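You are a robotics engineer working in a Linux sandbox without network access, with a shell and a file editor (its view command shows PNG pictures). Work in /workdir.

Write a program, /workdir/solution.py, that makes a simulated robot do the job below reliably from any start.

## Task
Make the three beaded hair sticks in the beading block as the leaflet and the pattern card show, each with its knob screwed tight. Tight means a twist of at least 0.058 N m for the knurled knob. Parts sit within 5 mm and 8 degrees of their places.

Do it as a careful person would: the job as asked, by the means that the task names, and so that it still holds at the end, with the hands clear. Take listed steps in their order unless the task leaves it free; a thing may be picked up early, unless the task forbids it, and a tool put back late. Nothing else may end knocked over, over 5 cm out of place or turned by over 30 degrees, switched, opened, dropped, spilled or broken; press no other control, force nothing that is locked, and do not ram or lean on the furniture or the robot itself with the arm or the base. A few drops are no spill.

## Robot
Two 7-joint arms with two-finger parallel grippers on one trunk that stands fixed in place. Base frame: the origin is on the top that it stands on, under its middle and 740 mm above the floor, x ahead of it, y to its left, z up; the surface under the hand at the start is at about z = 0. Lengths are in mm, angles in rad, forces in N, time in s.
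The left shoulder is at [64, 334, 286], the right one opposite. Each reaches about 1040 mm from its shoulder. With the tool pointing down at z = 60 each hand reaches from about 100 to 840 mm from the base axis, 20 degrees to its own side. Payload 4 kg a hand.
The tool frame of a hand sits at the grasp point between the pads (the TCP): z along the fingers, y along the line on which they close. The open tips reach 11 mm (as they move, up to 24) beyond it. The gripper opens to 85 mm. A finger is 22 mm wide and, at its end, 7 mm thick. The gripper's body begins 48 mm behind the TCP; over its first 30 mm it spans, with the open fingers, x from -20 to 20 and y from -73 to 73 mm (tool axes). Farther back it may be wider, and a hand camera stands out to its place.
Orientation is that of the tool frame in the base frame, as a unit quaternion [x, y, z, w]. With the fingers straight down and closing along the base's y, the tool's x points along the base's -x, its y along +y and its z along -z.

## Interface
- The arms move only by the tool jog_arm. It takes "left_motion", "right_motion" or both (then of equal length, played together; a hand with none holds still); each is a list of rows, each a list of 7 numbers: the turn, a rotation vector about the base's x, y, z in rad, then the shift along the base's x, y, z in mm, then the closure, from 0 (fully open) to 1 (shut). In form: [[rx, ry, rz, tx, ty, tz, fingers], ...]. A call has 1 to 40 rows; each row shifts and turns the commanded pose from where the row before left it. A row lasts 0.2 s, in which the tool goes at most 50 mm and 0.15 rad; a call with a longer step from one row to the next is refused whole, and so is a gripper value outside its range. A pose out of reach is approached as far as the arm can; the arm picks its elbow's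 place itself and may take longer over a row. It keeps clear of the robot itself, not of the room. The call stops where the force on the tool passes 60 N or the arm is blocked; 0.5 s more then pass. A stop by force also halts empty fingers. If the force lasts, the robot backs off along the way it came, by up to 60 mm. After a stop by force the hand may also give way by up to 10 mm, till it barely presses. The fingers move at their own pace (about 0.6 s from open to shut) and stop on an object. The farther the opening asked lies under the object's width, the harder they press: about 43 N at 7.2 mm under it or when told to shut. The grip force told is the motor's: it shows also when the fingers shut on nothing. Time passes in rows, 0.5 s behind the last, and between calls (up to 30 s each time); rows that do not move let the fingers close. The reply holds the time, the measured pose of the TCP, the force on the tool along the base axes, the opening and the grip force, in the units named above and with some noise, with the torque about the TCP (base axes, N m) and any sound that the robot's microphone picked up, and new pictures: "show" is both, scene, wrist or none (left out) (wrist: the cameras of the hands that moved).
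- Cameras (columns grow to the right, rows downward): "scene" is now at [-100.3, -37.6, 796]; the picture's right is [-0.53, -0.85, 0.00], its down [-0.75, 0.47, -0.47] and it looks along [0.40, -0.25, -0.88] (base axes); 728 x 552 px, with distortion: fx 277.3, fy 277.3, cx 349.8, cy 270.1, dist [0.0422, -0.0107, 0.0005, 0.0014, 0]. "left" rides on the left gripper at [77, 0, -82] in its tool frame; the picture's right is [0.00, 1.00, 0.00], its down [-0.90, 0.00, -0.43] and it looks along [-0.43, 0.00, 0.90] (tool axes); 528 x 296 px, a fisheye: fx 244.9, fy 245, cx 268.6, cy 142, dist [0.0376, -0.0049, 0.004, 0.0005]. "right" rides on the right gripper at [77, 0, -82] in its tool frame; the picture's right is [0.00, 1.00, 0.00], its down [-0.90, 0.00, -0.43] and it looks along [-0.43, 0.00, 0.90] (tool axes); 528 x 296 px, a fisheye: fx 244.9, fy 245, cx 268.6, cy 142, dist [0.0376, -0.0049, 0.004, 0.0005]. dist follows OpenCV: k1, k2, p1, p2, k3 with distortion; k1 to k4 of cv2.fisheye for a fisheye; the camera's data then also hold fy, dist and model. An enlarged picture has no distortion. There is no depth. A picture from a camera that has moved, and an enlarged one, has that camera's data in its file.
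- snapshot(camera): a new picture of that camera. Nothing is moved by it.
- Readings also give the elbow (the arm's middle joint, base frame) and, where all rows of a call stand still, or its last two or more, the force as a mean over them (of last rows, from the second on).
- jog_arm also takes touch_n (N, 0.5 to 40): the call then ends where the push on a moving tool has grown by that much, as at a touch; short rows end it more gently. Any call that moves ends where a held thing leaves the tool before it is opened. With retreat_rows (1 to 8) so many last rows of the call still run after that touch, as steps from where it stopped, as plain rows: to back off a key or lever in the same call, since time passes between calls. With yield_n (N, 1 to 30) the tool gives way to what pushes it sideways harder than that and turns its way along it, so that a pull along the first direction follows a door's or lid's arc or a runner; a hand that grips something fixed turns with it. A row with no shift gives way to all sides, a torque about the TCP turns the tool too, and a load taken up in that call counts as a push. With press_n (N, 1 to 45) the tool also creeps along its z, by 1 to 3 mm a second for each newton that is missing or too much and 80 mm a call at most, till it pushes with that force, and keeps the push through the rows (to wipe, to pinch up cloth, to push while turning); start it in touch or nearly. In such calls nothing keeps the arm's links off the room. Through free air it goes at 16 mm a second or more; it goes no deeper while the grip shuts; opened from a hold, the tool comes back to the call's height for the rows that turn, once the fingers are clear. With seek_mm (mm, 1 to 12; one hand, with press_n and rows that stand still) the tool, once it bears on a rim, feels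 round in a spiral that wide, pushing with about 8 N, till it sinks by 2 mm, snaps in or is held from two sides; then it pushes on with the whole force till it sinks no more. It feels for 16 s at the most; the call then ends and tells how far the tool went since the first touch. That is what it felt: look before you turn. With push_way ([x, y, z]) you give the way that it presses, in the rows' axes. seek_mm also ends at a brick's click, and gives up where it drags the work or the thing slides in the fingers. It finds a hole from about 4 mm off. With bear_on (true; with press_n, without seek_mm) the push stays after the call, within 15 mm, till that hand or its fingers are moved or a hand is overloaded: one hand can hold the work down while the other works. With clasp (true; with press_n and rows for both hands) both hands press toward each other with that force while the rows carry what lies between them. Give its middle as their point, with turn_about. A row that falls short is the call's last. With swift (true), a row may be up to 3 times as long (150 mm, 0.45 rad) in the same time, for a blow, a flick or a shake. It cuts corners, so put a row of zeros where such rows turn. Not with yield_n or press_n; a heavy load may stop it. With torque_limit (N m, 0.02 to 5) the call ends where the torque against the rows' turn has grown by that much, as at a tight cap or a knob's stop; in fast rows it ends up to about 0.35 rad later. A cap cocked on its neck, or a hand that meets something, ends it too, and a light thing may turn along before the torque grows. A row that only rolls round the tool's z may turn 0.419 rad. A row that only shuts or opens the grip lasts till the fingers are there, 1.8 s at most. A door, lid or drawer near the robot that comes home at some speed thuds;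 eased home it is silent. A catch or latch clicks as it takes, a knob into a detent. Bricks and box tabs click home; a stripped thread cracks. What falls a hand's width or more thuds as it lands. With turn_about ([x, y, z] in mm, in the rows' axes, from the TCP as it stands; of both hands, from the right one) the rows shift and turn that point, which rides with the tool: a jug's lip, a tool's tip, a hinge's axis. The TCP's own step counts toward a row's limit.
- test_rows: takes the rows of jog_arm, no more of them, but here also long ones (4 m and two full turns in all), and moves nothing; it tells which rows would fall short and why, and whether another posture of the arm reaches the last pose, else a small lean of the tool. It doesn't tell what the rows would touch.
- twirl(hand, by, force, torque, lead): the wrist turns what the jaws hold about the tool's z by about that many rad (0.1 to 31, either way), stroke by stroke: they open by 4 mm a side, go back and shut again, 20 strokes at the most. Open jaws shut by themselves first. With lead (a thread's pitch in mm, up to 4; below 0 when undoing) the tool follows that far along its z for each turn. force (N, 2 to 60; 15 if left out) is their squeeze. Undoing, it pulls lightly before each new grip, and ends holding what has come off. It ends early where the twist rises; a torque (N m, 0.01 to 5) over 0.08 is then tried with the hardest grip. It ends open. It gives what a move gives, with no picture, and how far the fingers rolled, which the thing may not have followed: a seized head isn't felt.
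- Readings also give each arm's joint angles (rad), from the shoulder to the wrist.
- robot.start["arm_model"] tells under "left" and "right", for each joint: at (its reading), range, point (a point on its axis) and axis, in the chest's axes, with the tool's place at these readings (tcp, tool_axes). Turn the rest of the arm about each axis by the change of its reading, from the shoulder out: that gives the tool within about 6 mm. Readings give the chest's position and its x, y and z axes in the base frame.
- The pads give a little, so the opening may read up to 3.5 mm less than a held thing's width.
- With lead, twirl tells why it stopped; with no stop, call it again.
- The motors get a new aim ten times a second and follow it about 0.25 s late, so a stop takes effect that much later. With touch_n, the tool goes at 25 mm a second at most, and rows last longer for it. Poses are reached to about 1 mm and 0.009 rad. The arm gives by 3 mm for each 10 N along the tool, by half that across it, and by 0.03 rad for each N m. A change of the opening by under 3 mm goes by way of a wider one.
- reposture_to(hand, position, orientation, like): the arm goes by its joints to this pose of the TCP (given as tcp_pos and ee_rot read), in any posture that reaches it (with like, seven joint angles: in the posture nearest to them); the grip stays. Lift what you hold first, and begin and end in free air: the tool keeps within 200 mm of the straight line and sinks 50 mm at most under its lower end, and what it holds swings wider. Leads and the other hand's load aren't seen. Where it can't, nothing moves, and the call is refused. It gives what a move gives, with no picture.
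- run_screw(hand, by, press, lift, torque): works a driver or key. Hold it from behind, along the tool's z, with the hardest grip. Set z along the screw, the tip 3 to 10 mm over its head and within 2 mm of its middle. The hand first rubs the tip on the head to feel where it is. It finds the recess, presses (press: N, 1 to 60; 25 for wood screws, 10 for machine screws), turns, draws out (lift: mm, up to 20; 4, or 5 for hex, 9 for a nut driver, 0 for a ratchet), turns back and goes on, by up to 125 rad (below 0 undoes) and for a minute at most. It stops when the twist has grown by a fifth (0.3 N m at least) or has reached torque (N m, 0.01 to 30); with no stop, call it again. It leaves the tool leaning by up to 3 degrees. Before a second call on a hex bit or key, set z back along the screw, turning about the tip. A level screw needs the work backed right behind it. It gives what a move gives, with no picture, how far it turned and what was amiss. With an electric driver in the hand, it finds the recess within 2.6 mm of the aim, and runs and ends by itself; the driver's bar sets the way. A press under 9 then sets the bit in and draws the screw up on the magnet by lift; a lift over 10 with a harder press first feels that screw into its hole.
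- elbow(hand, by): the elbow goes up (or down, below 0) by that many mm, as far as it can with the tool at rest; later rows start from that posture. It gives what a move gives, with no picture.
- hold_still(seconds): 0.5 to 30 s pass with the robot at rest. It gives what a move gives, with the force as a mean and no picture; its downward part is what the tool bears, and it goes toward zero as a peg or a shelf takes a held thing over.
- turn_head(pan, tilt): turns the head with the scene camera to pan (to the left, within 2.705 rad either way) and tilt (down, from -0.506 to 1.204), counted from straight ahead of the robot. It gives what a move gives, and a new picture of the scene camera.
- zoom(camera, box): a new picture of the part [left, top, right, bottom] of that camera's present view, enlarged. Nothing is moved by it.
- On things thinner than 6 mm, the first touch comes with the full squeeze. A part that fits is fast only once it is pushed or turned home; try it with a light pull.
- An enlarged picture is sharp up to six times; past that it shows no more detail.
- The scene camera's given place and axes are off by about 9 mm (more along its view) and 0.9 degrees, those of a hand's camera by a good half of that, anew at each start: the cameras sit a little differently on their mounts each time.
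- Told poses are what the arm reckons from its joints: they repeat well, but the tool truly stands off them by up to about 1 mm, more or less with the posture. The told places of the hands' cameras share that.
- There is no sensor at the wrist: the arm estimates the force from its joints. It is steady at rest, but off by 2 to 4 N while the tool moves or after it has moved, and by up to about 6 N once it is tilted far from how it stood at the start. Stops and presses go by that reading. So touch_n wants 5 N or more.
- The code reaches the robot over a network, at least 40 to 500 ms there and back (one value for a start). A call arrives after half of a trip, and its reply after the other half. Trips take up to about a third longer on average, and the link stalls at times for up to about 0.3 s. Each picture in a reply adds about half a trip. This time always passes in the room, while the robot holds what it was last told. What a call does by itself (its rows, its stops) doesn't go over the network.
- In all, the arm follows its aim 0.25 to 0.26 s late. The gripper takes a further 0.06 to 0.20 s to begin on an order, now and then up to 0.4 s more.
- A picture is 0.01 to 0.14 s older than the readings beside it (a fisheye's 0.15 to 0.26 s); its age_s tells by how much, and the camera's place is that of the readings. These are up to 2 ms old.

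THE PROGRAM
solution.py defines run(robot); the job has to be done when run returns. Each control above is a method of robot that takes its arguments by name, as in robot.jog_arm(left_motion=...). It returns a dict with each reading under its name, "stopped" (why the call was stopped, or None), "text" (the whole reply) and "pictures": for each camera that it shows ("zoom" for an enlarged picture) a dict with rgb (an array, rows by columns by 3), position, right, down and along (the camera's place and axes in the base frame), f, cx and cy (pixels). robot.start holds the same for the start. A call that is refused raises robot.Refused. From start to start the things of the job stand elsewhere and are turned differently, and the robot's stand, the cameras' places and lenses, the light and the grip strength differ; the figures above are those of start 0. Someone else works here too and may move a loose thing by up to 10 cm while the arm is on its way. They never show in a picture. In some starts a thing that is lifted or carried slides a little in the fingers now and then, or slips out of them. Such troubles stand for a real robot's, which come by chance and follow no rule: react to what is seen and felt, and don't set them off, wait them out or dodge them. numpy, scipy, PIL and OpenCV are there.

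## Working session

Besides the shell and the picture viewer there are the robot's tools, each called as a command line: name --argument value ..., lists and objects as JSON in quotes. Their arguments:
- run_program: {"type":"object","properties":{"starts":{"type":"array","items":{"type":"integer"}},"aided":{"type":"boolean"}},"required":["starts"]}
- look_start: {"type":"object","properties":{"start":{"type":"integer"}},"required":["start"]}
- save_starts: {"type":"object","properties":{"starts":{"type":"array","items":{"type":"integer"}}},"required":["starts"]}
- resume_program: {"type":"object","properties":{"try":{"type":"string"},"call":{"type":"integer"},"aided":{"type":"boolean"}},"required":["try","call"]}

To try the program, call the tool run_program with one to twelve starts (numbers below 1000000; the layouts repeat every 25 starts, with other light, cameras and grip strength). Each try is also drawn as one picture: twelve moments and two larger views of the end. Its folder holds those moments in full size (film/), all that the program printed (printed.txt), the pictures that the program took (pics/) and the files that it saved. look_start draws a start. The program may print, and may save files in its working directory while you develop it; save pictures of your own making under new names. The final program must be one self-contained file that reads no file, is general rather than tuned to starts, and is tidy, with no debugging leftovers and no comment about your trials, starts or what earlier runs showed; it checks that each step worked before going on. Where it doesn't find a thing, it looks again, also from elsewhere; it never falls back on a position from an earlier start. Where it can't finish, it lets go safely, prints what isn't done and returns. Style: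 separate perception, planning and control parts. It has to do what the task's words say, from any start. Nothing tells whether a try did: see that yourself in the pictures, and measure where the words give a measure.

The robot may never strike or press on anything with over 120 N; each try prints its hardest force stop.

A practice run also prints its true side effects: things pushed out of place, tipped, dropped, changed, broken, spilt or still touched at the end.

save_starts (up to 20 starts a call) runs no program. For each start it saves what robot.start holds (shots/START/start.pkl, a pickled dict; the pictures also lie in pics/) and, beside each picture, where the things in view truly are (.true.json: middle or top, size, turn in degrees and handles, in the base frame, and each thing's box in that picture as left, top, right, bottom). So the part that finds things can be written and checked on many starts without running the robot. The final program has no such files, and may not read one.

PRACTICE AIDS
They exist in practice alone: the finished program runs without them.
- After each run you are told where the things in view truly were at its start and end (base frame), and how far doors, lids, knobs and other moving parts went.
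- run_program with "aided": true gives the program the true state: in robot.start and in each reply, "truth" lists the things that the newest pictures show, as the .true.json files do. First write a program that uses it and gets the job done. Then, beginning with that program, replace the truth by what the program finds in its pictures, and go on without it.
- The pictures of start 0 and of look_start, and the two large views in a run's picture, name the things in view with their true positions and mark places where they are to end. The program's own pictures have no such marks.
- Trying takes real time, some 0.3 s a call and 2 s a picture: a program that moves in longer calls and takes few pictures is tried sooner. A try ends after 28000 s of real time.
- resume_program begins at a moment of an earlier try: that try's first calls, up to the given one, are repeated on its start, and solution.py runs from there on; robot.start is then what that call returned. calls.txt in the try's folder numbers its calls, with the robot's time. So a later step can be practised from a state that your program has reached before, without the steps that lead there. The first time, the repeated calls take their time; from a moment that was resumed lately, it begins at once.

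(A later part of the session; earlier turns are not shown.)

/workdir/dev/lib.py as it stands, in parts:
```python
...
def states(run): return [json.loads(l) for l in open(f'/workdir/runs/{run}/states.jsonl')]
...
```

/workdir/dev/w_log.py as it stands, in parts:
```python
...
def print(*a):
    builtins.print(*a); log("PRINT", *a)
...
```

```bash
cd /workdir; cat dev/src/41_job.py
```

```text
def persist(station, step, tries):
    """Do a step, and again in other ways for as long as it runs into trouble."""
    station.shunned.clear()
    for attempt in range(1, tries + 1):
        try:
            return step()
        except station.faults as trouble:
            if attempt == tries:
                raise
            print(f"trying again: {trouble}")
            for hand in (station.left, station.right):
                hand.has_lost_load()
    return None


def pick_up(station, hand, plan, widths, load):
    """From the near stage of a plan: go in, grip, and come out again.  Gives the thing's pose in the tool."""
    hover, near, grip = plan.way
    try:
        short = hand.feel_to(grip, 5, 8)
        if short > 2.5:
            short = hand.feel_to(grip, 2, 6)
        if short > 2.5:
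            station.shun(plan)
            raise Trouble("something is in the way of the fingers")
        if not hand.grip(*widths):
            hand.open_to(plan.opening)
            raise Trouble("the fingers did not shut on what they went for")
        off = carry(inverse(hand.pose), grip[:3, 3]) * (1, 0, 1)
        hand.load = load
        return moved(plan.held, off)
    finally:
        hand.glide(near, hover, step=30)


class Sticks:
    """The left hand's work: it takes a stick by the collar and stands it in a hole.

    A stick that has fallen where this hand cannot take it is first laid ready by the right one.
    """

    def __init__(self, station, survey):
        self.station, self.survey = station, survey
        self.hand, self.helper = station.left, station.right
        self.held = None

    def stand(self, stack):
        station, hand = self.station, self.hand
        if hand.load is None:
            stick = self.choose() if self.helper.load is None else self.lay_ready(stack)
            try:
                self.take(hand, stick, self.cost_of_standing(stack, stick))
            except Blocked:
                stick.is_awkward = True
                if station.bench.in_cradle(stick):
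                    raise
                self.survey.rest(hand)
                self.take(self.helper, stick, lambda held: 0)
                stick = self.lay_ready(stack)
                self.take(hand, stick, self.cost_of_standing(stack, stick))
        self.insert(stack)

    def cost_of_standing(self, stack, stick=None):
        return functools.partial(standing_cost, self.station.planner(self.hand, stick), stack.hole)

    def choose(self):
        """The middle stick first, which makes room for the hand; then the one by the right arm."""
        bench = self.station.bench
        if len(bench.sticks) < bench.empty_holes or all(stick.is_awkward for stick in bench.sticks):
            self.survey.search_sticks()
        row = sorted((stick for stick in bench.sticks if not stick.is_awkward),
                     key=lambda stick: apart(stick.pose[:3, 3], self.helper.arm.shoulder))
        if not row:
            raise Trouble("no stick is to be seen")
        return row[1 if len(row) > 2 else 0]

    def take(self, hand, stick, sequel_cost):
        station, views = self.station, []

        def plans(rise=0.0):
            return stick_grasp_plans(station.planner(hand, stick), moved(stick.pose, rise * UP), sequel_cost)

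        for stage, rise in enumerate((max(CRADLE_HEIGHT - stick.pose[2, 3], 0), 0)):
            station.reach(hand, plans(rise), stage, stick)
            views.append(hand.close_up(carry(stick.pose, [(0, 0, POINT * (1 - 0.6 * stage)), (0, 0, TIP)]), 15))
            if (pose := measure_stick(stick, views)) is None:
                station.bench.sticks.remove(stick)
                raise Trouble("the stick is not where it was")
            stick.pose, stick.seen_from = pose, views[-1].eye
        plan = station.reach(hand, plans(), 1, stick)
        try:
            self.held = pick_up(station, hand, plan, (SHAFT_WIDTH, 2 * COLLAR), stick_box(plan.held))
        finally:
            if hand.load is not None:
                station.bench.sticks.remove(stick)

    def put_down(self, hand, suits=lambda pose: True):
        station = self.station
        plan = station.reach(hand, stick_laying_plans(station.planner(hand), station.bench, self.held, suits), 1)
        try:
            hand.feel_to(plan.way[2], 2, 6)
            hand.open_to(plan.opening)
            pose = hand.pose @ self.held
            station.bench.sticks.append(Stick(pose, pose[:3, 3] + 200 * UP))
        finally:
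            hand.glide(plan.way[0], step=25)

    def lay_ready(self, stack):
        """Lay the stick that the right hand holds where the left can take it to a hole, and give it."""
        taker, sequel_cost = self.station.planner(self.hand), self.cost_of_standing(stack)
        self.put_down(self.helper, lambda pose: any(stick_grasp_plans(taker, pose, sequel_cost)))
        self.survey.rest(self.helper)
        return self.station.bench.sticks[-1]

    def insert(self, stack):
        station, hand = self.station, self.hand
        self.survey.rest(self.helper)
        for nudge in [(0, 0, 0), (0, 0, 0), (3, 0, 0), (-3, 0, 0), (0, 3, 0), (0, -3, 0)]:
            station.reach(hand, standing_plans(station.planner(hand), stack.hole, self.held), 1)
            self.measure()
            plan = station.reach(hand, standing_plans(station.planner(hand), stack.hole + nudge, self.held), 1)
            _, above, seated, *away = plan.way
            stack.standing = self.goes_in(seated)
            if stack.standing or hand.has_lost_load():
                hand.open_to(plan.opening)
                hand.glide(*away, step=25)
                break
            hand.glide(above, step=20)
        stack.standing = stack.standing or hand.load is None and self.has_dropped_in(stack)
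        if not stack.standing:
            raise Trouble("the stick is not in its hole")

    def goes_in(self, seated):
        """Lower the stick, and tell whether it went down to the hole's bottom without leaving the fingers."""
        try:
            left = self.hand.feel_to(moved(seated, 10 * UP), 3.5, 10) + 10
            return left < HOLE_DEPTH - 15 and self.hand.feel_to(seated, 1.5, 10) < 7
        except Trouble:
            return False

    def has_dropped_in(self, stack):
        return measure_tip(self.helper.close_up(stack.tip, 20), stack.hole, stack.bare) is not None

    def measure(self):
        """Find how the stick sits in the fingers, from the hand's own camera and from the side."""
        hand = self.hand
        own = hand.look()
        ends = carry(hand.pose @ self.held, [(0, 0, POINT), (0, 0, TIP)])
        fit = measure_held_stick(self.held, hand.pose, [own, self.helper.close_up(ends, 25)])
        if fit.quality > 0.25:
            self.held, hand.load = fit.pose, stick_box(fit.pose)


class Picker:
    """A hand's work on the table: it takes a bead or a knob, stands it on a free spot, or pushes it."""

    def __init__(self, station, survey, hand):
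        self.station, self.survey, self.hand = station, survey, hand
        self.colour = self.held = None

    @property
    def shape(self):
        return KIT[self.colour]

    def examine(self, part, plan, views):
        """Add a close view of a part, and bring its pose up to date."""
        bench, wanted = self.station.bench, part.colour
        views.append(self.hand.close_up(part.place, 25))
        found = measure_part(part, views, bench.mat)
        if found is None:
            bench.forget(part)
            self.hand.glide(plan.way[0])
            self.survey.note_parts_around([self.hand.look(), self.hand.close_up(part.place, 125)], part.place, 140)
            if any(apart(other.place, part.place) < 8 for other in bench.parts):
                self.station.shun(plan)
            raise Trouble(f"the {wanted} part is not where it was")
        part.colour, part.fit = found
        part.place = part.fit.place
        self.survey.note_parts_around(views[-1:], part.place, 60)
        if part.colour != wanted:
            raise Trouble(f"the part is {part.colour}, not {wanted}")

    def take(self, part):
        """Pick a part up, and tell whether it stood upright and is held square."""
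        station, hand, views = self.station, self.hand, []
        plan = station.reach(hand, look_plans(station.planner(hand, part), part.place, 28.0), 0, part)
        for _ in range(2):
            self.examine(part, plan, views)
            plan = station.reach(hand, grasp_plans(station.planner(hand, part), part.fit), 1, part)
        shape, centre = part.shape, plan.held[:3, 3]
        load = Box.rod(centre - UP, centre + UP, shape.radius)
        try:
            self.held = pick_up(station, hand, plan, (min(shape.width, plan.opening - 12), plan.opening - 7), load)
            self.colour = part.colour
        finally:
            if hand.load is not None:
                station.bench.forget(part)
        return is_upright(part.fit.pose) and plan.way[-1][2, 2] < -0.995 and is_square(shape, self.held)

    def put_down(self):
        station, hand = self.station, self.hand
        if hand.load is None:
            return
        planner = station.planner(hand)
        spots = free_spots(station.bench, planner, station.right.arm, hand.pose[:3, 3])
        lean = math.atan2(hand.pose[2, 0], -hand.pose[2, 2])
        plan = station.reach(hand, laying_plans(planner, spots, self.shape, self.held, lean, hand.opening + 12), 1)
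        try:
            if hand.feel_to(plan.way[2], 2, 6) > 2.5:
                hand.feel_to(moved(plan.way[2], UP), 1, 8)
            hand.open_to(plan.opening)
            station.bench.parts.append(Part(self.colour, carry(hand.pose, self.held[:3, 3]), votes=100))
        finally:
            hand.glide(plan.way[0], step=25)

    def push(self, part):
        """Push a part to where the fingers have more room round it."""
        station, hand = self.station, self.hand
        plan = station.reach(hand, pushing_plans(station.planner(hand, part), part), 1, part)
        hover, near, start, end = plan.way
        station.shun(plan)
        if hand.feel_to(start, 5, 8) < 2.5:
            pushed = max(PUSH - hand.feel_to(end, 3, 8), 0)
            part.place, part.fit = part.place + pushed * unit(step_between(start, end)[0]), None
            hand.glide(start, step=20)
        hand.glide(near, hover, step=30)


class Supply:
    """Gets a bead or a knob into the right hand so that it stands upright in the fingers.

    A part that lies, leans or can be taken only at a slant is first stood on a free spot;
    the left hand does that for one which the right hand cannot get at.  One that neither
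    hand can grip is pushed out of its corner.
    """

    def __init__(self, station, survey):
        self.station, self.survey = station, survey
        self.picker, self.helper = Picker(station, survey, station.right), Picker(station, survey, station.left)

    def fetch(self, colour):
        for _ in range(6):
            if self.go_for(colour):
                return
        raise Trouble(f"a {colour} part will not stand upright")

    def go_for(self, colour):
        """Work on a part by the first means for which there is room; tell whether it is now ready in the hand."""
        for means, picker in itertools.product((Picker.take, Picker.push), (self.picker, self.helper)):
            other = self.helper if picker is self.picker else self.picker
            other.put_down()
            self.survey.rest(other.hand)
            picker.put_down()
            part = self.choose(colour)
            try:
                return means(picker, part) and picker is self.picker
            except Blocked:
                pass
        self.station.bench.forget(part)
        raise Trouble(f"neither hand can get at the {colour} part")

    def choose(self, colour):
        bench = self.station.bench
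        if not any(part.colour == colour and (part.votes > 1 or part.fit) for part in bench.parts):
            self.survey.search_parts()
        same = [part for part in bench.parts if alike(part.colour, colour) and (part.colour == colour or not part.fit)]
        if not same:
            raise Trouble(f"no {colour} part is to be seen")
        return max(same, key=lambda part: (part.colour == colour, part.votes))
```

```bash
cd /workdir; cat dev/src/42_build.py dev/src/43_run.py
```

```text
class Threading:
    """The right hand's work on a stick: it brings a bead or a knob down the pin."""
    NUDGES = [(0, 0), (0, 0), (1.1, 0), (-1.1, 0), (0, 0), (0, 1.1), (0, -1.1)]

    def __init__(self, station, survey, supply):
        self.station, self.survey, self.supply = station, survey, supply
        self.picker, self.hand = supply.picker, station.right

    def come_over(self, stack, stage):
        shape, station = self.picker.shape, self.station
        plans = threading_plans(station.planner(self.hand, stack), station.bench, stack, shape,
                                self.picker.held, shape.width + 8)
        return station.reach(self.hand, plans, stage, stack)

    def sight(self, stack, facing, rises):
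        """Bring the held part's pose up to date, and give the pin's tip if it shows, both from one picture."""
        hand, picker, shape = self.hand, self.picker, self.picker.shape
        for rise in rises:
            hand.glide(over_pin(shape, picker.held, facing, stack.tip - 4 * heading(facing), rise))
            view = hand.close_up([stack.tip, carry(hand.pose, picker.held[:3, 3])], 12)
            fit = measure_held(shape, picker.held, hand.pose, view)
            if fit.quality > 0.3:
                picker.held = fit.pose
            if abs(picker.held[2, 2]) < math.cos(0.3):
                raise Trouble(f"the {picker.colour} part sits askew in the fingers")
            if (tip := measure_tip(view, stack.hole, stack.bare)) is not None:
                return tip
        return None

    def sunk(self, stack, tool):
        """How far the held part's underside is below the pin's tip at a pose of the tool."""
        return stack.tip[2] + self.picker.shape.height / 2 - carry(tool, self.picker.held[:3, 3])[2]

    def note_rest(self, stack, tool):
        """Where the held part has rested on the pin's tip shows how high it really sits in the fingers."""
        self.picker.held = moved(self.picker.held, self.sunk(stack, tool) * tool[2, :3])

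    def put_on(self, stack, plan, enough):
        """Get the held part onto the pin: `enough` mm lower than where it would rest on the tip.

        A tip that is gone after a touch has come up with the part, which was thus on it after all.
        """
        hand, picker, shape = self.hand, self.picker, self.picker.shape
        facing, depth, touch = azimuth(plan.way[1][:3, 0]), self.sunk(stack, plan.way[2]), None
        try:
            for nudge in self.NUDGES:
                tip = self.sight(stack, facing, [CLEARANCE, CLEARANCE + 10] if touch is None else [CLEARANCE])
                if tip is None and touch is None:
                    raise Trouble("the pin's tip is not to be seen")
                if tip is None:
                    hand.feel_to(touch, 2.2, 6)
                    return
                tip = tip + carry(frame((0, 0, 0), heading(facing)), (*nudge, 0))
                hand.line_up(over_pin(shape, picker.held, facing, tip, 5))
                bottom = moved(hand.aim, -(depth + 5) * UP)
                hand.feel_to(bottom, 1.0 if shape is KNOB else 2.2, 6)
                if (sunk := self.sunk(stack, hand.pose)) > enough:
                    if shape is not KNOB and depth - sunk > 8:
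                        hand.feel_to(bottom, 2.2, 8)
                    return
                if sunk < 0 or touch is None:
                    self.note_rest(stack, hand.pose)
                touch = hand.aim
                hand.glide(moved(touch, 12 * UP))
            raise Trouble(f"the {picker.colour} part does not go onto the pin")
        except Trouble:
            self.station.shun(plan)
            self.rise(plan)
            raise

    def rise(self, plan):
        """Straight up from the stick; fingers that have lost their part must not take the pin along."""
        if self.hand.has_lost_load():
            self.hand.open_to(plan.opening)
        self.hand.glide(moved(self.hand.aim, (plan.way[0][2, 3] - self.hand.aim[2, 3]) * UP), step=25)

    def add_bead(self, stack):
        colour, seat = stack.wanted[stack.beads], stack.seat
        self.supply.fetch(colour)
        plan = self.come_over(stack, 0)
        try:
            self.put_on(stack, plan, enough=6)
        except Trouble:
            if not self.has_fallen_on(stack):
                raise
        self.hand.open_to(plan.opening)
        stack.beads += 1
        self.rise(plan)
        if not self.is_on_pin(stack, seat) and self.is_left_over(colour):
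            stack.beads -= 1
            raise Trouble(f"the {colour} bead is not on its stick")

    def is_on_pin(self, stack, seat):
        """Whether the part that was taken last is to be seen on a stick, resting at that height."""
        shape = self.picker.shape
        view = self.hand.close_up(at_height(stack.hole, seat + shape.height / 2), 20)
        return is_shown(locate(shape, upright_poses(shape, stack.hole, seat), [view], 8), self.picker.colour, view)

    def has_fallen_on(self, stack):
        """Whether the part has slipped out of the fingers and come to its place all the same."""
        return self.hand.load is None and self.is_on_pin(stack, stack.seat)

    def is_left_over(self, colour):
        """Whether the table holds more beads of a colour than it did without this one."""
        def count():
            return sum(part.colour == colour and part.is_sure for part in self.station.bench.parts)

        before = count()
        self.survey.search_parts()
        return count() > before


class Screwing:
    """Both hands' work: the left holds the stick, which would spin in its hole, and the right turns the knob."""
    ROLL, ROWS, STROKES = 0.41, 12, 8
    STROKE_END = -ROLL * ROWS / 2
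    TWIST = 1.3 * TIGHT
    # The twist in N m that the stick withstands for each newton of the grip, and of a push against its hole.
    GRIP_HOLD, HOLE_HOLD = 0.003, 0.002
    WIDE, LOOSE, LIGHT = KNOB.width + 22, KNOB.width + 5, KNOB.width - 2.4
    # Where the knob waits for the left hand: low, and far from the table's edge.
    WAITING = [(270, -30, 90, facing) for facing in range(-90, 91, 30)]

    def __init__(self, station, survey, threading):
        self.station, self.survey, self.threading = station, survey, threading
        self.picker, self.turner, self.holder = threading.picker, station.right, station.left

    def add_knob(self, stack):
        station = self.station
        if not stack.capped and (self.turner.load is None or self.picker.shape is not KNOB):
            self.threading.supply.fetch("brass")
        if not station.go_to(self.turner, *self.WAITING, opening=self.turner.opening):
            self.survey.rest(self.turner)
        behind = azimuth(station.bench.block[:3, 1]) + deg(15)
        hold = station.reach(self.holder, holding_plans(station.planner(self.holder, stack), stack, behind), 1, stack)
        try:
            if self.holder.feel_to(hold.way[2], 5, 10) > 5:
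                station.shun(hold)
                raise Trouble("something is in the way of the left hand")
            self.screw_on(stack, hold)
        finally:
            self.holder.ease()
            self.holder.open_to(hold.opening)
            self.holder.glide(hold.way[1], step=25)
            self.turner.has_lost_load()
            self.survey.rest(self.turner)
            self.holder.glide(hold.way[0], step=25)

    def screw_on(self, stack, hold):
        plan = self.threading.come_over(stack, 0)
        try:
            if stack.capped:
                self.hold(hold)
            else:
                self.start(stack, plan, hold)
            self.brace(1.25 * self.TWIST - self.GRIP_HOLD * self.holder.squeeze)
            self.run_down(stack)
            self.tighten(stack)
            knob, views = self.find_knob(stack)
            gap = measure_gap(stack.hole, knob, KIT[stack.wanted[-1]], views)
        finally:
            if stack.capped:
                self.turner.open_to(plan.opening)
            self.threading.rise(plan)
            stack.capped = stack.capped or self.threading.has_fallen_on(stack)
        stack.tight = gap < THREAD_RUN / 2
        if not stack.tight:
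            raise Trouble("the knob is not down on its beads")

    def hold(self, plan):
        if not self.holder.grip(7, 7):
            self.station.shun(plan)
            raise Trouble("the left hand has no hold of the stick")

    def brace(self, missing):
        """Where the grip holds too little twist, let the friction in the hole make up what is missing."""
        if missing > 0:
            self.turner.open_to(self.WIDE)
            self.holder.bear(min(missing / self.HOLE_HOLD, 20))

    def start(self, stack, plan, hold):
        """Put the knob on while the stick can still give way; then right the stick, hold it and turn once."""
        hand = self.turner
        self.threading.put_on(stack, plan, enough=1.8)
        rested, stack.capped = hand.pose, True
        hand.glide(moved(hand.aim, at_height(stack.hole - carry(hand.pose, self.picker.held[:3, 3]), 0)), step=1.5)
        self.hold(hold)
        axis = frame(carry(hand.aim, self.picker.held[:3, 3]))
        hand.glide(*(moved(axis, -self.lead(turn) * UP, -turn * UP) @ inverse(axis) @ hand.aim
                     for turn in np.arange(0.13, max(hand.joints[6] - self.STROKE_END, 1), 0.13)))
        if not self.resists_pull():
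            stack.capped = False
            self.threading.note_rest(stack, rested)
            raise Trouble("the knob has not caught its thread")

    def resists_pull(self):
        hand, start = self.turner, self.turner.aim
        if hand.feel_to(moved(start, 10 * UP), 1, 7) < 4:
            return False
        hand.glide(start)
        return True

    @staticmethod
    def lead(turn):
        return turn / (2 * math.pi) * THREAD_PITCH

    def find_knob(self, stack):
        """The knob's middle, and the views of it from two sides; the wrist is left at a stroke's end."""
        hand, views = self.turner, []
        hand.open_to(self.WIDE)
        for angle in (self.STROKE_END + 1.6, self.STROKE_END):
            turn = angle - hand.joints[6]
            count = math.ceil(abs(turn) / self.ROLL + 1e-6)
            hand.jog([[*(-turn / count * hand.aim[:3, 2]), 0, 0, 0, hand.closure]] * count)
            views.append(hand.close_up(stack.tip, 18))
        if (knob := measure_knob(stack.hole, stack.seat, views)) is None:
            stack.capped = False
            raise Trouble("the knob is not on its stick")
        return knob, views

    def centre_on_knob(self, stack):
        """Bring the open fingers round the knob, with their tips above the beads."""
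        hand = self.turner
        place = at_height(self.find_knob(stack)[0], stack.seat + finger_reach(KNOB.width) + 4.5)
        hand.line_up(tool_pose(place, azimuth(hand.aim[:3, 0])))

    def run_down(self, stack):
        """Spin the knob down its thread with a grip so light that it slips once the knob is seated."""
        hand = self.turner
        self.centre_on_knob(stack)
        loose, light, lead = hand.closure_for(self.LOOSE), hand.closure_for(self.LIGHT), self.lead(self.ROLL)
        stroke = ([[0, 0, self.ROLL, 0, 0, lead, loose]] * self.ROWS + [[0, 0, 0, 0, 0, 0, light]]
                  + [[0, 0, -self.ROLL, 0, 0, -lead, light]] * self.ROWS + [[0, 0, 0, 0, 0, 0, loose]])
        for _ in range(self.STROKES):
            if stopped := hand.jog(stroke):
                raise Trouble(f"the right hand was stopped: {stopped}")

    def withstands(self, by):
        """Turn the knob on with a firm grip, and tell whether it held out against the whole twist."""
        return "twist" in (self.turner.twirl(by=by, force=60, torque=self.TWIST, lead=THREAD_PITCH) or "")

    def tighten(self, stack):
        """Turn until the twist is reached, and try it once more.  If the stick turns along, brace it harder."""
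        for missing in (0, 0, 0.016, 0.012):
            if missing:
                self.brace(missing)
                self.centre_on_knob(stack)
            if self.withstands(3.5) and self.withstands(1):
                return
        raise Trouble("the knob does not get tight")


class Job:
    """The leaflet's steps in their order: the sticks, the beads layer by layer, then the knobs."""

    def __init__(self, robot):
        self.station = station = Station(robot)
        self.survey = Survey(station)
        self.sticks, self.supply = Sticks(station, self.survey), Supply(station, self.survey)
        self.threading = Threading(station, self.survey, self.supply)
        self.screwing = Screwing(station, self.survey, self.threading)

    @property
    def stacks(self):
        return self.station.bench.stacks if self.station.bench else []

    def build(self):
        station = self.station
        persist(station, self.survey.run, 2)
        for stack in sorted(self.stacks, key=lambda stack: -apart(stack.hole, station.left.arm.shoulder)):
            persist(station, functools.partial(self.sticks.stand, stack), 8)
        for _ in range(BEADS_PER_STICK):
            for stack in self.stacks:
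                persist(station, functools.partial(self.threading.add_bead, stack), 12)
        for stack in self.stacks:
            persist(station, functools.partial(self.screwing.add_knob, stack), 12)

    def clear_away(self):
        """Lay down what the hands still hold, and take them away from the work."""
        station = self.station
        has_sticks = all(stack.standing for stack in self.stacks)
        for picker in (self.supply.helper, self.supply.picker):
            hand = picker.hand
            try:
                if hand.load is not None:
                    persist(station, picker.put_down if has_sticks else functools.partial(self.sticks.put_down, hand), 2)
                if station.bench:
                    self.survey.rest(hand)
            except station.faults as trouble:
                print(f"the {hand.side} hand stays where it is: {trouble}")

    def report(self):
        if not self.stacks:
            print("not done: none of the sticks is begun")
        for number, stack in enumerate(self.stacks, 1):
            undone = stack.undone()
            print(f"stick {number} is not done: {', '.join(undone)}" if undone else f"stick {number} is done")


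def run(robot):
    job = Job(robot)
    try:
        job.build()
    except job.station.faults as trouble:
        print(f"giving up: {trouble}")
    job.clear_away()
    job.report()
```

```bash
cd /workdir; cat dev/src/40_survey.py; cat dev/lib.py | head -120
```

```text
# ======================================================================================
# The job
# ======================================================================================

class Survey:
    """Looks the bench over.  Its stations are tool poses about the block: x, y, z, facing, lean."""
    BOARD_STATIONS = [(370, -90, 340, -90, -20), (190, -90, 340, -90, -20), (10, -90, 340, -90, -20)]
    TABLE_STATIONS = [(20, -150, 330, -90), (370, -150, 330, -90), (370, 20, 330, 90), (20, 20, 330, 90)]
    STICK_STATION = (-130, 10, 330, 0)
    HOLE_STATIONS = {"right": [(10, 0, 200, 90), (0, 0, 130, 90), (20, 0, 150, 0), (10, -10, 130, -80),
                               (20, -30, 200, -80)],
                     "left": [(-60, 10, 190, -55), (-60, 10, 170, 0, 20), (-40, 0, 130, 0, 45), (-30, 10, 150, 55, 10)]}
    SHIFTS = [(0, 0, 0), (60, -30, 20), (-50, -50, 40)]
    REST = {"left": [(-380, 290, 430, 0), (-450, 250, 450, 0)],
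            "right": [(90, -150, 200, -90, -35), (120, -150, 240, -90, -30)]}

    def __init__(self, station):
        self.station = station
        self.left, self.right = station.left, station.right
        self.shifts = itertools.cycle(self.SHIFTS)

    @property
    def bench(self):
        return self.station.bench

    def visit(self, hand, stations, shift=(0, 0, 0)):
        """Go to each station that can be reached, and pause there."""
        for station in stations:
            if self.station.go_to(hand, (*np.add(station[:3], shift), *station[3:])):
                yield station

    def rest(self, hand):
        while not self.station.go_to(hand, *self.REST[hand.side], opening=60):
            if not self.station.back_out(hand):
                raise Trouble(f"the {hand.side} hand cannot get out of the way")

    def run(self):
        """Find everything, and read the pattern."""
        self.station.bench = bench = Bench(self.find_block())
        for hand in (self.left, self.right):
            hand.glide(moved(hand.aim, np.clip(380 - hand.aim[2, 3], 0, 80) * UP))
        self.rest(self.left)
        board_views = self.find_boards()
        views = self.scan_table()
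        wide_views = [view for view in board_views + views if view.fisheye]
        bench.block = self.calibrate(self.right, wide_views, doubt=20)
        if len(boards := find_boards(board_views)) == 2:
            bench.boards = boards
        holes = carry(bench.block, HOLES if numbered_forwards(wide_views, bench.block) else HOLES[::-1])
        bench.stacks = [Stack(at_height(hole, BLOCK_SIZE[2]), wanted)
                        for hole, wanted in zip(holes, self.read_card(board_views))]
        self.rest(self.right)
        stick_views = [self.left.look() for _ in self.visit(self.left, [self.STICK_STATION])]
        self.calibrate(self.left, stick_views, doubt=0.7)
        self.note_sticks(stick_views + views)
        bench.cradle = [stick.cradle() for stick in bench.sticks]
        self.note_parts(views)

    def find_block(self):
        robot, ahead = self.station.robot, (400, -100)
        pictures = itertools.chain(
            robot.start["pictures"].values(),
            (robot.turn_head(pan=pan, tilt=tilt)["pictures"]["scene"] for tilt in (1.1, 0.8) for pan in (-0.8, -0.2, 0.4)))
        for picture in pictures:
            if (block := find_block(View(picture, np.eye(4)), ahead, 650)) is not None:
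                return block
        raise Trouble("the beading block is not to be seen")

    def find_boards(self):
        views = []
        for shift in self.SHIFTS:
            views += [self.right.look() for _ in self.visit(self.right, self.BOARD_STATIONS[::-1], shift)]
            self.bench.boards = find_boards(views)
            if len(self.bench.boards) == 2:
                return views
        raise Trouble("the leaflet and the pattern card are not both to be seen")

    def read_card(self, views):
        for shift in [*self.SHIFTS, None]:
            if pattern := find_pattern(views, self.bench.boards):
                return pattern
            if shift:
                views = [view for _ in self.visit(self.right, self.BOARD_STATIONS, shift) for view in self.right.scan()]
        raise Trouble("the pattern card cannot be read")

    def calibrate(self, hand, far_views, doubt):
        """Find how the hand's camera sits, from the block's holes; give the block's frame."""
        bench, views = self.bench, []
        if doubt > 1 and (block := find_block(far_views[-1], bench.block[:3, 3], 170)) is not None:
            bench.block = block
        for shift in self.SHIFTS:
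            views += [hand.look() for _ in self.visit(hand, self.HOLE_STATIONS[hand.side], np.multiply(shift, 0.4))]
            if (block := calibrate(far_views + views, bench.block, doubt)) is not None:
                return block
        raise Trouble(f"the {hand.side} camera does not make out the block's holes")

    def note_sticks(self, views):
        bench, views = self.bench, [view for view in views if view.fisheye]
        solids = [board.box() for board in bench.boards] + [box for stack in bench.stacks for box in stack.solids()]
        bench.sticks = []
        for view in views:
            if len(bench.sticks) < bench.empty_holes:
                bench.sticks += [stick for stick in spot_sticks(view, views, bench.area(2), solids)
                                 if not any(map(stick.is_near, bench.sticks))]

    def hiding_things(self):
        columns = self.left.arm.column() + self.right.arm.column()
        return [self.bench.block_box(), *self.bench.tall_things(), *HEAD_STAND, *columns]

    def note_parts(self, views):
        bench = self.bench
        bench.mat = bench.mat or find_mat([view for view in views if view.fisheye], bench.area(1.5))
        parts = spot_parts(views, bench.area(1.5), self.hiding_things(), bench.mat)
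        bench.parts = [part for part in parts if part.votes > 1 or part.is_sure]

    def note_parts_around(self, views, place, reach):
        area = grid(frame(at_height(place, 0)), (-reach, reach), (-reach, reach), 1.5)
        self.bench.note(part for part in spot_parts(views, area, self.hiding_things(), self.bench.mat)
                        if part.is_sure or part.votes > 1)

    def scan_table(self):
        """Views of the whole table, from other places each time."""
        shift = next(self.shifts)
        return [view for _ in self.visit(self.right, self.TABLE_STATIONS, shift) for view in self.right.scan()]

    def search_parts(self):
        """Look for all parts again; one that has fallen may also be on the block."""
        bench, views = self.bench, self.scan_table()
        self.note_parts(views)
        bench.note(part for part in spot_parts(views, bench.block_top(1.5), self.hiding_things(), None)
                   if part.votes > 1 and bench.block_box().distance(at_height(part.place, 20)) < 0)

    def search_sticks(self):
        self.rest(self.left)
        views = self.scan_table()
        self.rest(self.right)
        near_views = [self.left.look() for _ in self.visit(self.left, [self.STICK_STATION], next(self.shifts))]
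        self.note_sticks(near_views + views)
        self.note_parts(views)
import glob, json, pickle, os, time, sys
src=''.join(open(f).read() for f in sorted(glob.glob('/workdir/dev/'+os.environ.get('SRC','src')+'/*.py')))
exec(compile(src,'sol','exec'))
np.set_printoptions(precision=2,suppress=True,linewidth=200)
K2=.5**.5
def W(u,v,z): return np.array([(u+v)*K2,(v-u)*K2,z])
def uv(P):
    P=np.array(P,float); return np.stack([(P[...,0]-P[...,1])*K2,(P[...,0]+P[...,1])*K2,P[...,2]],-1)
def pic(f):
    f=f[:-4] if f.endswith('.png') else f
    d=json.load(open(f+'.json')); d['rgb']=cv2.imread(f+'.png')[...,::-1].copy(); return d
def view(f,seat=None):
    v=View(pic(f),np.eye(4) if seat is None else seat); v.name=f.split('/')[-1]; return v
SEAT0=moved(np.eye(4),(-1.7,-2.33,3.49),np.array([-.26,-.46,-.32])/100)
def img(v): return np.clip(v.rgb[...,::-1]*255,0,255).astype(np.uint8).copy()
def draw(im,v,fit,col=(0,0,255),s=1):
    m,sp,w=fit.shape.edges(fit.pose,v.eye)
    for a,b in zip(v.project(m-sp/2),v.project(m+sp/2)):
        cv2.line(im,tuple((((a+.5)*s-.5)*16).astype(int)),tuple((((b+.5)*s-.5)*16).astype(int)),col,1,cv2.LINE_AA,4)
    return im
def crop(im,v,P,mm=16,out=300):
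    c=v.project(P); h=mm*v.scale(np.array(P,float)); k=out/(2*h)
    return cv2.warpAffine(im,np.array([[k,0,out/2-k*c[0]],[0,k,out/2-k*c[1]]]),(out,out),flags=cv2.INTER_CUBIC)
def show(v,fits,P=None,mm=16,out=300,text=''):
    P=fits[0].place if P is None else P
    o=crop(img(v),v,P,mm,out); c=v.project(P); k=out/(2*mm*v.scale(np.array(P,float)))
    for fit,col in zip(fits,[(0,0,255),(255,0,0),(0,200,0)]):
        m,sp,w=fit.shape.edges(fit.pose,v.eye)
        for a,b in zip(v.project(m-sp/3),v.project(m+sp/3)):
            cv2.line(o,tuple((((a-c)*k+out/2)*16).astype(int)),tuple((((b-c)*k+out/2)*16).astype(int)),col,1,cv2.LINE_AA,4)
    cv2.putText(o,text,(3,13),0,.42,(0,0,0),3); cv2.putText(o,text,(3,13),0,.42,(255,255,255),1)
    return o
def sheet(ims,cols=6,f='/workdir/dev/m.png'):
    H=max(i.shape[0] for i in ims); Wd=max(i.shape[1] for i in ims)
    ims=[np.pad(i,((0,H-i.shape[0]),(0,Wd-i.shape[1]),(0,0))) for i in ims]; ims+=[ims[0]*0]*(-len(ims)%cols)
    cv2.imwrite(f,np.vstack([np.hstack(ims[k:k+cols]) for k in range(0,len(ims),cols)]))
def to8(rgb): return np.clip(rgb[...,::-1]*255,0,255).astype(np.uint8).copy()
def truths(s):
    out={}
    for f in glob.glob(f'/workdir/shots/{s}/pics/*.true.json'):
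        for t in json.load(open(f))['things']: out[tuple(t['centre'])]=t
    return list(out.values())
def data(s):
    F=sorted(glob.glob(f'/workdir/runs/019_start{s}/pics/*.png')); c=pickle.load(open(f'/workdir/dev/cal{s}.pkl','rb')); seat=c['seat']
    return [view(f,seat['s' if i in(2,3) else 'l' if i==0 or i>=26 else 'r']) for i,f in enumerate(F)],c['hr']
_w=open('/workdir/dev/w_log.py').read(); exec(_w[_w.index('def bench_of'):_w.index('def save_state')])
def states(run): return [json.loads(l) for l in open(f'/workdir/runs/{run}/states.jsonl')]
def survey_views(run):
    seats={'left':np.eye(4),'right':np.eye(4)}; out=[]; side='right'
    for f in sorted(glob.glob(f'/workdir/runs/{run}/pics/*.png'))[3:]:
        k=f[:-4].split('_')[-1]; side=side if k=='zoom' else k
        out.append(view(f,seats[side])); out[-1].side=side
    R=[v for v in out if v.side=='right']; L=[v for v in out if v.side=='left']
    wide=[v for v in R[:15] if v.fisheye]; b=calibrate(wide+R[15:20],find_block(wide[-1],W(430,-40,0),170),20)
    if L: calibrate(L[:5],b,.7)
    return dict(board=R[:3],table=R[3:15],calr=R[15:20],stick=L[:1],call=L[1:5],seats=seats,block=b)
exec(open('/workdir/dev/start0.py').read())
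SURVEYS={**{s:f'021_start{s}' for s in range(4)},**{s:f'022_start{s}' for s in range(4,12)}}

def pics_by_call(run):
    """call number -> picture file, from the order of the pictures"""
    F=sorted(glob.glob(f'/workdir/runs/{run}/pics/*.png'),key=lambda f:int(f.split('/')[-1].split('_')[0]))[3:]
    C=[int(l.split()[0]) for l in open(f'/workdir/runs/{run}/calls.txt') if l.split()[0].isdigit() and l.split()[-1] in('snapshot','zoom','turn_head')]
    assert len(F)==len(C),(len(F),len(C))
    return dict(zip(C,F))
```

```bash
cd /workdir; cat dev/src/12_parts.py
```

```text
# ---- Beads and knobs -----------------------------------------------------------------

@dataclass(eq=False)
class Part:
    """A bead or knob on the table.  `fit` is its pose, once it has been seen from near by."""
    colour: str
    place: np.ndarray
    votes: int = 1
    fit: Fit = None

    @property
    def shape(self):
        return KIT[self.colour]

    @property
    def is_sure(self):
        """From afar, marks on the pale table can pass for a white bead, and the block's grain for brass."""
        return self.fit is not None or not self.is_on_block and (self.colour != "white" or self.votes > 2)

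    @property
    def is_on_block(self):
        return self.place[2] > BLOCK_SIZE[2]

    def box(self):
        return Box.rod(self.place - UP, self.place + UP, self.shape.radius + (1 if self.fit else 2.5))


def in_plain_sight(eye, point, solids):
    way = point + np.linspace(0, 0.85, 60)[:, None] * (eye - point)
    return all(solid.distance(way).min() > 0 for solid in solids)


def coloured_spots(rgb, step):
    """Colour and pixels of each patch that has a part's size."""
    hue, saturation, value = hsv(smooth(rgb, 0.7))
    for names, (middle, spread) in FAMILIES.items():
        strong = saturation > (0.42 if names == GOLDEN else 0.3)
        mask = (np.abs(wrap(hue - middle, 360)) < spread) & strong & (value > 0.15)
        mask = cv2.morphologyEx(np.uint8(mask), cv2.MORPH_CLOSE, np.ones((3, 3), np.uint8))
        for patch in blobs(mask):
            sides = sorted(cv2.minAreaRect(np.float32(np.column_stack(patch) * step))[1])
            if 70 < len(patch[0]) * step ** 2 < 650 and sides[0] > 8 and sides[1] < 36:
                yield hue_name(hue[patch]), patch


def white_spots(rgb, step, on_mat):
    """A white bead shows as a dark hole in a ring that is bright all round."""
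    _, saturation, value = hsv(rgb)
    ring, value = ring_kernel(5, 6.5, step), smooth(value, 1 / step)
    level, tint = (cv2.filter2D(channel, -1, ring) for channel in (value, saturation))
    around = cv2.filter2D(value, -1, ring_kernel(13, 18, step))
    hole = (cv2.erode(value, np.uint8(ring > 0)) - value) / (level + 0.01)
    hole *= (tint < 0.22) & (level > 0.35) & (level > around * np.where(on_mat, 1.1, 0.92))
    return [("white", ([row], [column])) for row, column in peaks(hole, 0.05, 8)]


def spot_parts(views, area, solids, mat):
    """The parts that the views show on a level grid of points, best attested first."""
    points, step, floor = area + 10 * UP, norm(area[0, 1] - area[0, 0]), area[0, 0, 2]
    on_mat = mat.box.distance(area) < 1 if mat else False
    groups = []
    for view in views:
        rgb = view.sample(points)
        for colour, patch in [*coloured_spots(rgb, step), *white_spots(rgb, step, on_mat)]:
            point = points[patch].mean(0)
            if unit(view.eye - point)[2] < 0.6 or not in_plain_sight(view.eye, point, solids):
                continue
            top = floor + (9 if colour == "white" else 7) + (MAT_HEIGHT if mat and mat.inside(point) > 0 else 0)
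            point = view.on_level(view.project(point), top)
            group = next((group for group in groups
                          if alike(group[0][0], colour) and apart(group[0][1], point) < 13), None)
            if group is None:
                groups.append(group := [])
            group.append((colour, point))
    parts = []
    for group in sorted(groups, key=lambda group: (group[0][0] == "white", -len(group))):
        colours, places = zip(*group)
        part = Part(max(colours, key=colours.count), np.median(places, axis=0), len(group))
        is_free = all(solid.distance(at_height(part.place, floor + 3)) > 0 for solid in solids)
        if is_free and all(apart(part.place, other.place) > 12 for other in parts):
            parts.append(part)
    return sorted(parts, key=lambda part: -part.votes)


def upright_poses(shape, place, floor):
    return [(frame(at_height(place, floor + shape.height / 2), heading(spin)), LEVEL + turning(UP))
            for spin in np.arange(0, shape.pitch - 0.1, 0.2)]


def resting_poses(shape, part, mat):
    """Each way that a shape can rest at a part's place, with the freedoms that it then has."""
    place = part.place
    depth = mat.inside(place) if mat else -100
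    floors = [0.0] * bool(depth < 3) + [MAT_HEIGHT] * bool(depth > -6)
    for floor in [BLOCK_SIZE[2]] if part.is_on_block else floors:
        yield from upright_poses(shape, place, floor)
        for way in np.arange(0, math.pi * (2 if shape.has_top else 1), 0.2):
            yield frame(at_height(place, floor + shape.width / 2), UP, heading(way)), LEVEL + turning(UP)
    if -shape.radius - 3 < depth < 4:
        hinge = np.cross(mat.inward(place), UP)
        for slope in (0.35, 0.6, 0.85):
            height = shape.width / 2 * math.sin(slope) + shape.height / 2 * (math.cos(slope) - 1)
            for pose, _ in upright_poses(shape, place, height):
                pose = moved(pose, turn=hinge * slope)
                yield pose, LEVEL + turning(hinge) + sliding(UP) + turning(pose[:3, 2]) * (not shape.is_round)


def locate(shape, guesses, views, reach):
    """The best fit to all views, from pairs of a rough pose and its freedoms."""
    rough = []
    for pose, freedoms in guesses:
        pose = sweep(shape, pose, views[-1], reach).pose
        rough.append((sum(sweep(shape, pose, view, 1).evidence for view in views), pose, freedoms))
    rough.sort(key=lambda entry: -entry[0])
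    return best_of(refine(shape, pose, views, freedoms) for _, pose, freedoms in rough[:5])


def colour_at(view, place, radius):
    disc = grid(frame(place, view.pose[:3, 0], view.eye - place), (-radius, radius), (-radius, radius), 0.5)
    return colour_of(view.sample(disc))


def is_shown(fit, colour, view):
    """Whether a view has both the edges and the colour of a fit."""
    return sweep(fit.shape, fit.pose, view, 1).quality > 0.24 and alike(colour, colour_at(view, fit.place, 6))


def measure_part(part, views, mat):
    """The part's colour and pose from close views, or None if it is not at its place."""
    def fit_as(shape):
        """All views together tell the most, unless they disagree; then the last one counts."""
        guesses, reach = list(resting_poses(shape, part, mat)), 4 if part.fit else 10
        joint = locate(shape, guesses, views, reach)
        last = locate(shape, guesses, views[-1:], reach) if len(views) > 1 else joint
        return last if last.quality > joint.quality + 0.15 else joint

    fits = {colour: fit_as(KIT[colour]) for colour in KIT if alike(colour, part.colour)}
    colour = max(fits, key=lambda name: fits[name].evidence + 4 * (name == part.colour))
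    return (colour, fits[colour]) if is_shown(fits[colour], colour, views[-1]) else None


def measure_held(shape, expected, tool, view):
    """A held part's pose in the tool's frame.  Between the pads it can only slide and swing."""
    pose, hinge = tool @ expected, tool[:3, 1]
    ahead = unit(np.cross(hinge, pose[:3, 2]))

    def fit_with(swings, freedoms):
        slides = [moved(pose, ahead * k, hinge * swing) for k in np.arange(-7, 7.1, 0.5) for swing in swings]
        rough = max(slides, key=lambda trial: sweep(shape, trial, view, 0).evidence - 0.5 * norm(trial - pose))
        return refine(shape, rough, [view], sliding(ahead, hinge) + freedoms, stiffness=0.3)

    straight, swung = fit_with([0], []), fit_with(np.arange(-0.3, 0.31, 0.1), turning(hinge))
    fit = swung if swung.quality > straight.quality + 0.06 else straight
    return Fit(shape, inverse(tool) @ fit.pose, fit.found, fit.sought)


# ---- Sticks --------------------------------------------------------------------------

@dataclass(eq=False)
class Stick:
    """A lying stick.  Until it is seen from near by, its place is unsure along the line of sight."""
    pose: np.ndarray
    seen_from: np.ndarray
    is_awkward: bool = False

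    def box(self):
        return stick_box(self.pose, 8)

    def at_level(self, height):
        """The level pose at that height which is on the line of sight."""
        place, sight = self.pose[:3, 3], self.pose[:3, 3] - self.seen_from
        return frame(place + sight * (height - place[2]) / sight[2], UP, at_height(self.pose[:3, 2], 0))

    def is_near(self, other):
        return abs(self.pose[:3, 2] @ other.pose[:3, 2]) > 0.9 and other.box().distance(self.pose[:3, 3]) < 16

    def cradle(self):
        """The piece of the cradle under its shaft."""
        on_table = frame(at_height(self.pose[:3, 3], 0), UP, at_height(self.pose[:3, 2], 0))
        return Box.spanning(on_table, (0, -28, POINT), (24, 28, 0), pad=4)


def stick_box(pose, radius=COLLAR):
    return Box.rod(*carry(pose, [(0, 0, POINT), (0, 0, TIP)]), radius)


def line_strength(image, way, length, middles):
    """How far lines at `middles` pixels along `way` all stand out from both their sides."""
    def nearby(source, distance, direction):
        return np.roll(source, np.round(-distance * heading(direction)[:2]).astype(int), (1, 0))

    line = np.mean([nearby(image, k, way) for k in np.linspace(-length / 2, length / 2, 9)], axis=0)
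    line -= np.maximum(nearby(line, 4, way + math.pi / 2), nearby(line, 4, way - math.pi / 2))
    return np.min([nearby(line, middle, way) for middle in middles], axis=0)


def spot_sticks(view, others, area, solids):
    """The lying sticks in a view, each a dark line that goes on as a golden one.  Other views tell their height."""
    points, step = area + 14 * UP, norm(area[0, 1] - area[0, 0])
    hue, saturation, value = hsv(view.sample(points))
    dark = smooth(-np.log(value + 0.1) / 2, 0.6)
    gold = smooth(saturation * (np.abs(hue - HUES["brass"] - 3) < 10) * (value > 0.2), 0.6)
    ways = np.arange(0, 2 * math.pi, deg(3))
    scores = np.array([np.minimum(line_strength(dark, way, 30 / step, np.array([-75, -48, -21]) / step),
                                  line_strength(gold, way, 24 / step, np.array([18, 50]) / step))
                       for way in ways])
    row = frame((0, 0, 0), area[0, 1] - area[0, 0])
    sticks = []
    for at in peaks(scores.max(0), 0.06, 4)[:12]:
        way = carry(row, heading(ways[scores[:, at[0], at[1]].argmax()]))
        stick = Stick(frame(points[at], UP, way), view.eye)
        if in_plain_sight(view.eye, points[at], solids) and not any(map(stick.is_near, sticks)):
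            ends = carry(stick.pose, [(0, 0, POINT), (0, 0, TIP)])
            helpers = [other for other in others if other is not view and other.shows(ends, 10).all()]
            stick.pose = measure_stick(stick, helpers + [view])
            if stick.pose is not None:
                stick.pose = stick.at_level(np.clip(stick.pose[2, 3], COLLAR, CRADLE_HEIGHT))
                sticks.append(stick)
    return sticks


def shows_pin(pose, view):
    """Whether a golden line stands out from its surroundings where a stick has its pin."""
    across = unit(np.cross(pose[:3, 2], view.eye - pose[:3, 3]))
    line = carry(pose, [(0, 0, z) for z in range(15, 56, 4)])
    hue, saturation, _ = hsv(view.sample(line + np.array([-8, 8, -1, 0, 1])[:, None, None] * across))
    return (abs(np.median(hue[2:]) - HUES["brass"] - 3) < 8
            and np.median(saturation[2:].max(0) - saturation[:2].max(0)) > 0.1)


def measure_stick(stick, views):
    """A lying stick's pose, in its cradle or on the table, or None if it is not there."""
    along = unit(at_height(stick.pose[:3, 2], 0))
    rising = (sliding(UP) + turning(np.cross(UP, along), by=0.015)) * (len(views) > 1)
    guesses = [(moved(stick.at_level(height), slide * along, swing * UP), LEVEL + turning(UP, by=0.015) + rising)
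               for height in (CRADLE_HEIGHT, COLLAR) for slide in (-4, 6, 16) for swing in np.arange(-0.06, 0.07, 0.03)]
    fit = locate(STICK, guesses, views, 7)
    is_there = sweep(STICK, fit.pose, views[-1], 1).quality > 0.24 and shows_pin(fit.pose, views[-1])
    return fit.pose if is_there else None


def measure_held_stick(expected, tool, views):
    """A held stick's pose in the tool's frame."""
    pose = tool @ expected
    along, hinge = pose[:3, 2], tool[:3, 1]
    across = np.cross(hinge, along)
    slides = [moved(pose, along * k + across * m, hinge * swing)
              for k in np.arange(-9, 9.1, 1.5) for m in (0, -3, 3) for swing in np.arange(-0.18, 0.19, 0.045)]
    slides.sort(key=lambda trial: norm(trial - pose) - sum(sweep(STICK, trial, view, 0).evidence for view in views))
    freedoms = sliding(along, across, hinge) + turning(hinge, across, by=0.012)
    fit = best_of(refine(STICK, trial, views, freedoms, stiffness=0.3) for trial in [pose, *slides[:3]])
    return Fit(STICK, inverse(tool) @ fit.pose, fit.found, fit.sought)


def tip_height(hole):
    return hole[2] - HOLE_DEPTH + TIP - POINT


def measure_tip(view, hole, bare):
    """The tip of the stick that stands loosely in a hole, with `bare` mm of its pin showing."""
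    pin = Shape([(radius, z - TIP) for radius, z in [(PIN_END[0][0], TIP - min(bare, 25)), *PIN_END]])
    place = at_height(hole, tip_height(hole))
    for reach in (8, 1.5):
        place = sweep(pin, frame(place, z=place - hole), view, reach).place
    fit = refine(pin, frame(place, z=place - hole), [view], LEVEL)
    golden = colour_at(view, fit.place - 3 * UP, 1.5) in GOLDEN
    return fit.place if fit.quality > 0.38 and golden else None


def measure_knob(hole, seat, views):
    """The knob on the stick in a hole, at most its thread's run above its seat, or None if it is not there."""
    guesses = [(frame(at_height(hole, seat + KNOB.height / 2 + gap)), LEVEL + sliding(UP))
               for gap in np.linspace(0, THREAD_RUN, 4)]
    fit = locate(KNOB, guesses, views, 10)
    return fit.place if is_shown(fit, "brass", views[-1]) else None


def measure_gap(hole, knob, bead, views):
    """How far a knob stands above the top bead, whose shape is given."""
    axis, closed = unit(knob - hole), (KNOB.height + bead.height) / 2
    knob = refine(KNOB, frame(knob, z=axis), views, LEVEL + sliding(UP)).place
    guesses = [(frame(knob - (closed + gap) * axis, pose[:3, 0], axis), freedoms + sliding(UP))
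               for gap in np.linspace(0, THREAD_RUN, 3) for pose, freedoms in upright_poses(bead, knob, 0)]
    return (knob - locate(bead, guesses, views, 1).place) @ axis - closed
```

```bash
cd /workdir; cat dev/start0.py; sed -n '/def bench_of/,/def save_state/p' dev/w_log.py; cat > dev/t_64.py <<'EOF'
exec(open('/workdir/dev/lib.py').read())
S=states('037_start64')
for i,s in enumerate(S[-5:]): print(i, {k:(v if k not in('bench',) else '...') for k,v in s.items() if k in('step','call','t','name')}, list(s.keys()))
EOF
python dev/t_64.py
```

```text
START0={'arm_model': {'left': {'at': [0.71454, 0.5599, -0.03194, 0.90652, 0.01798, 1.67255, 2.40175], 'range': [[-3.05433, 3.05433], [-2.19911, 2.19911], [-3.05433, 3.05433], [0.03491, 2.53073], [-3.05433, 3.05433], [-2.04204, 2.04204], [-3.05433, 3.05433]], 'point': [[60.0, 330.0, -128.3], [63.5, 334.1, 0.0], [152.1, 265.6, 178.3], [232.2, 187.7, 356.6], [381.0, 43.3, 378.5], [458.7, -27.9, 389.6], [459.0, -28.2, 222.1]], 'axis': [[0.0, 0.0, -1.0], [0.6553, 0.7553, 0.0], [0.4012, -0.3481, 0.8473], [0.6754, 0.7373, -0.0169], [0.7345, -0.6705, 0.1044], [0.6741, 0.7386, 0.0009], [0.0027, -0.0012, -1.0]], 'slides': [False, False, False, False, False, False, False], 'tcp': [459.4, -28.4, 80.1], 'tool_axes': [[-1.0, 0.0, -0.0027], [0.0, 1.0, -0.0012], [0.0027, -0.0012, -1.0]]}, 'right': {'at': [-0.35779, 0.20577, 0.37315, 1.49121, -0.07453, 1.45857, -2.40855], 'range': [[-3.05433, 3.05433], [-2.19911, 2.19911], [-3.05433, 3.05433], [0.03491, 2.53073], [-3.05433, 3.05433], [-2.04204, 2.04204], [-3.05433, 3.05433]], 'point': [[60.0, -330.0, -128.3], [58.1, -335.0, 0.0], [96.2, -356.1, 206.0], [140.6, -366.4, 411.4], [298.9, -500.0, 387.6], [377.3, -570.3, 375.8], [377.4, -570.2, 208.3]], 'axis': [[0.0, 0.0, 1.0], [0.3502, 0.9367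, 0.0], [-0.1914, 0.0716, -0.9789], [0.6603, 0.7473, -0.0745], [-0.7391, 0.6642, 0.1119], [0.6684, 0.7438, -0.0005], [0.0003, 0.0004, 1.0]], 'slides': [False, False, False, False, False, False, False], 'tcp': [377.3, -570.3, 66.3], 'tool_axes': [[-1.0, -0.001, 0.0003], [-0.001, 1.0, -0.0004], [-0.0003, -0.0004, -1.0]]}}, 'chest position': [-0.1, -0.1, 285.9], 'chest axes': [[1.0, 0.0, 0.0], [0.0, 1.0, 0.0], [0.0, 0.0, 1.0]]}
def bench_of(d):
    A = np.array
    return Bench(A(d["block"]), [Stack(A(s[0]), tuple(s[1]), *s[2:]) for s in d["stacks"]], [Board(A(x[0]), x[1]) for x in d["boards"]],
                 Mat(A(d["mat"])) if d["mat"] and len(d["mat"]) == 4 else None, [Part(c, A(p), v) for c, p, v in d["parts"]],
                 [Stick(A(p), A(e)) for p, e in d["sticks"]], [Box(A(p), h, pad) for p, h, pad in d["cradle"]])
def save_state(job):
0 {'call': 567} ['block', 'stacks', 'boards', 'mat', 'parts', 'sticks', 'cradle', 'seats', 'joints', 'openings', 'call']
1 {'call': 608} ['block', 'stacks', 'boards', 'mat', 'parts', 'sticks', 'cradle', 'seats', 'joints', 'openings', 'call']
2 {'call': 635} ['block', 'stacks', 'boards', 'mat', 'parts', 'sticks', 'cradle', 'seats', 'joints', 'openings', 'call']
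3 {'call': 713} ['block', 'stacks', 'boards', 'mat', 'parts', 'sticks', 'cradle', 'seats', 'joints', 'openings', 'call']
4 {'call': 749} ['block', 'stacks', 'boards', 'mat', 'parts', 'sticks', 'cradle', 'seats', 'joints', 'openings', 'call']
```

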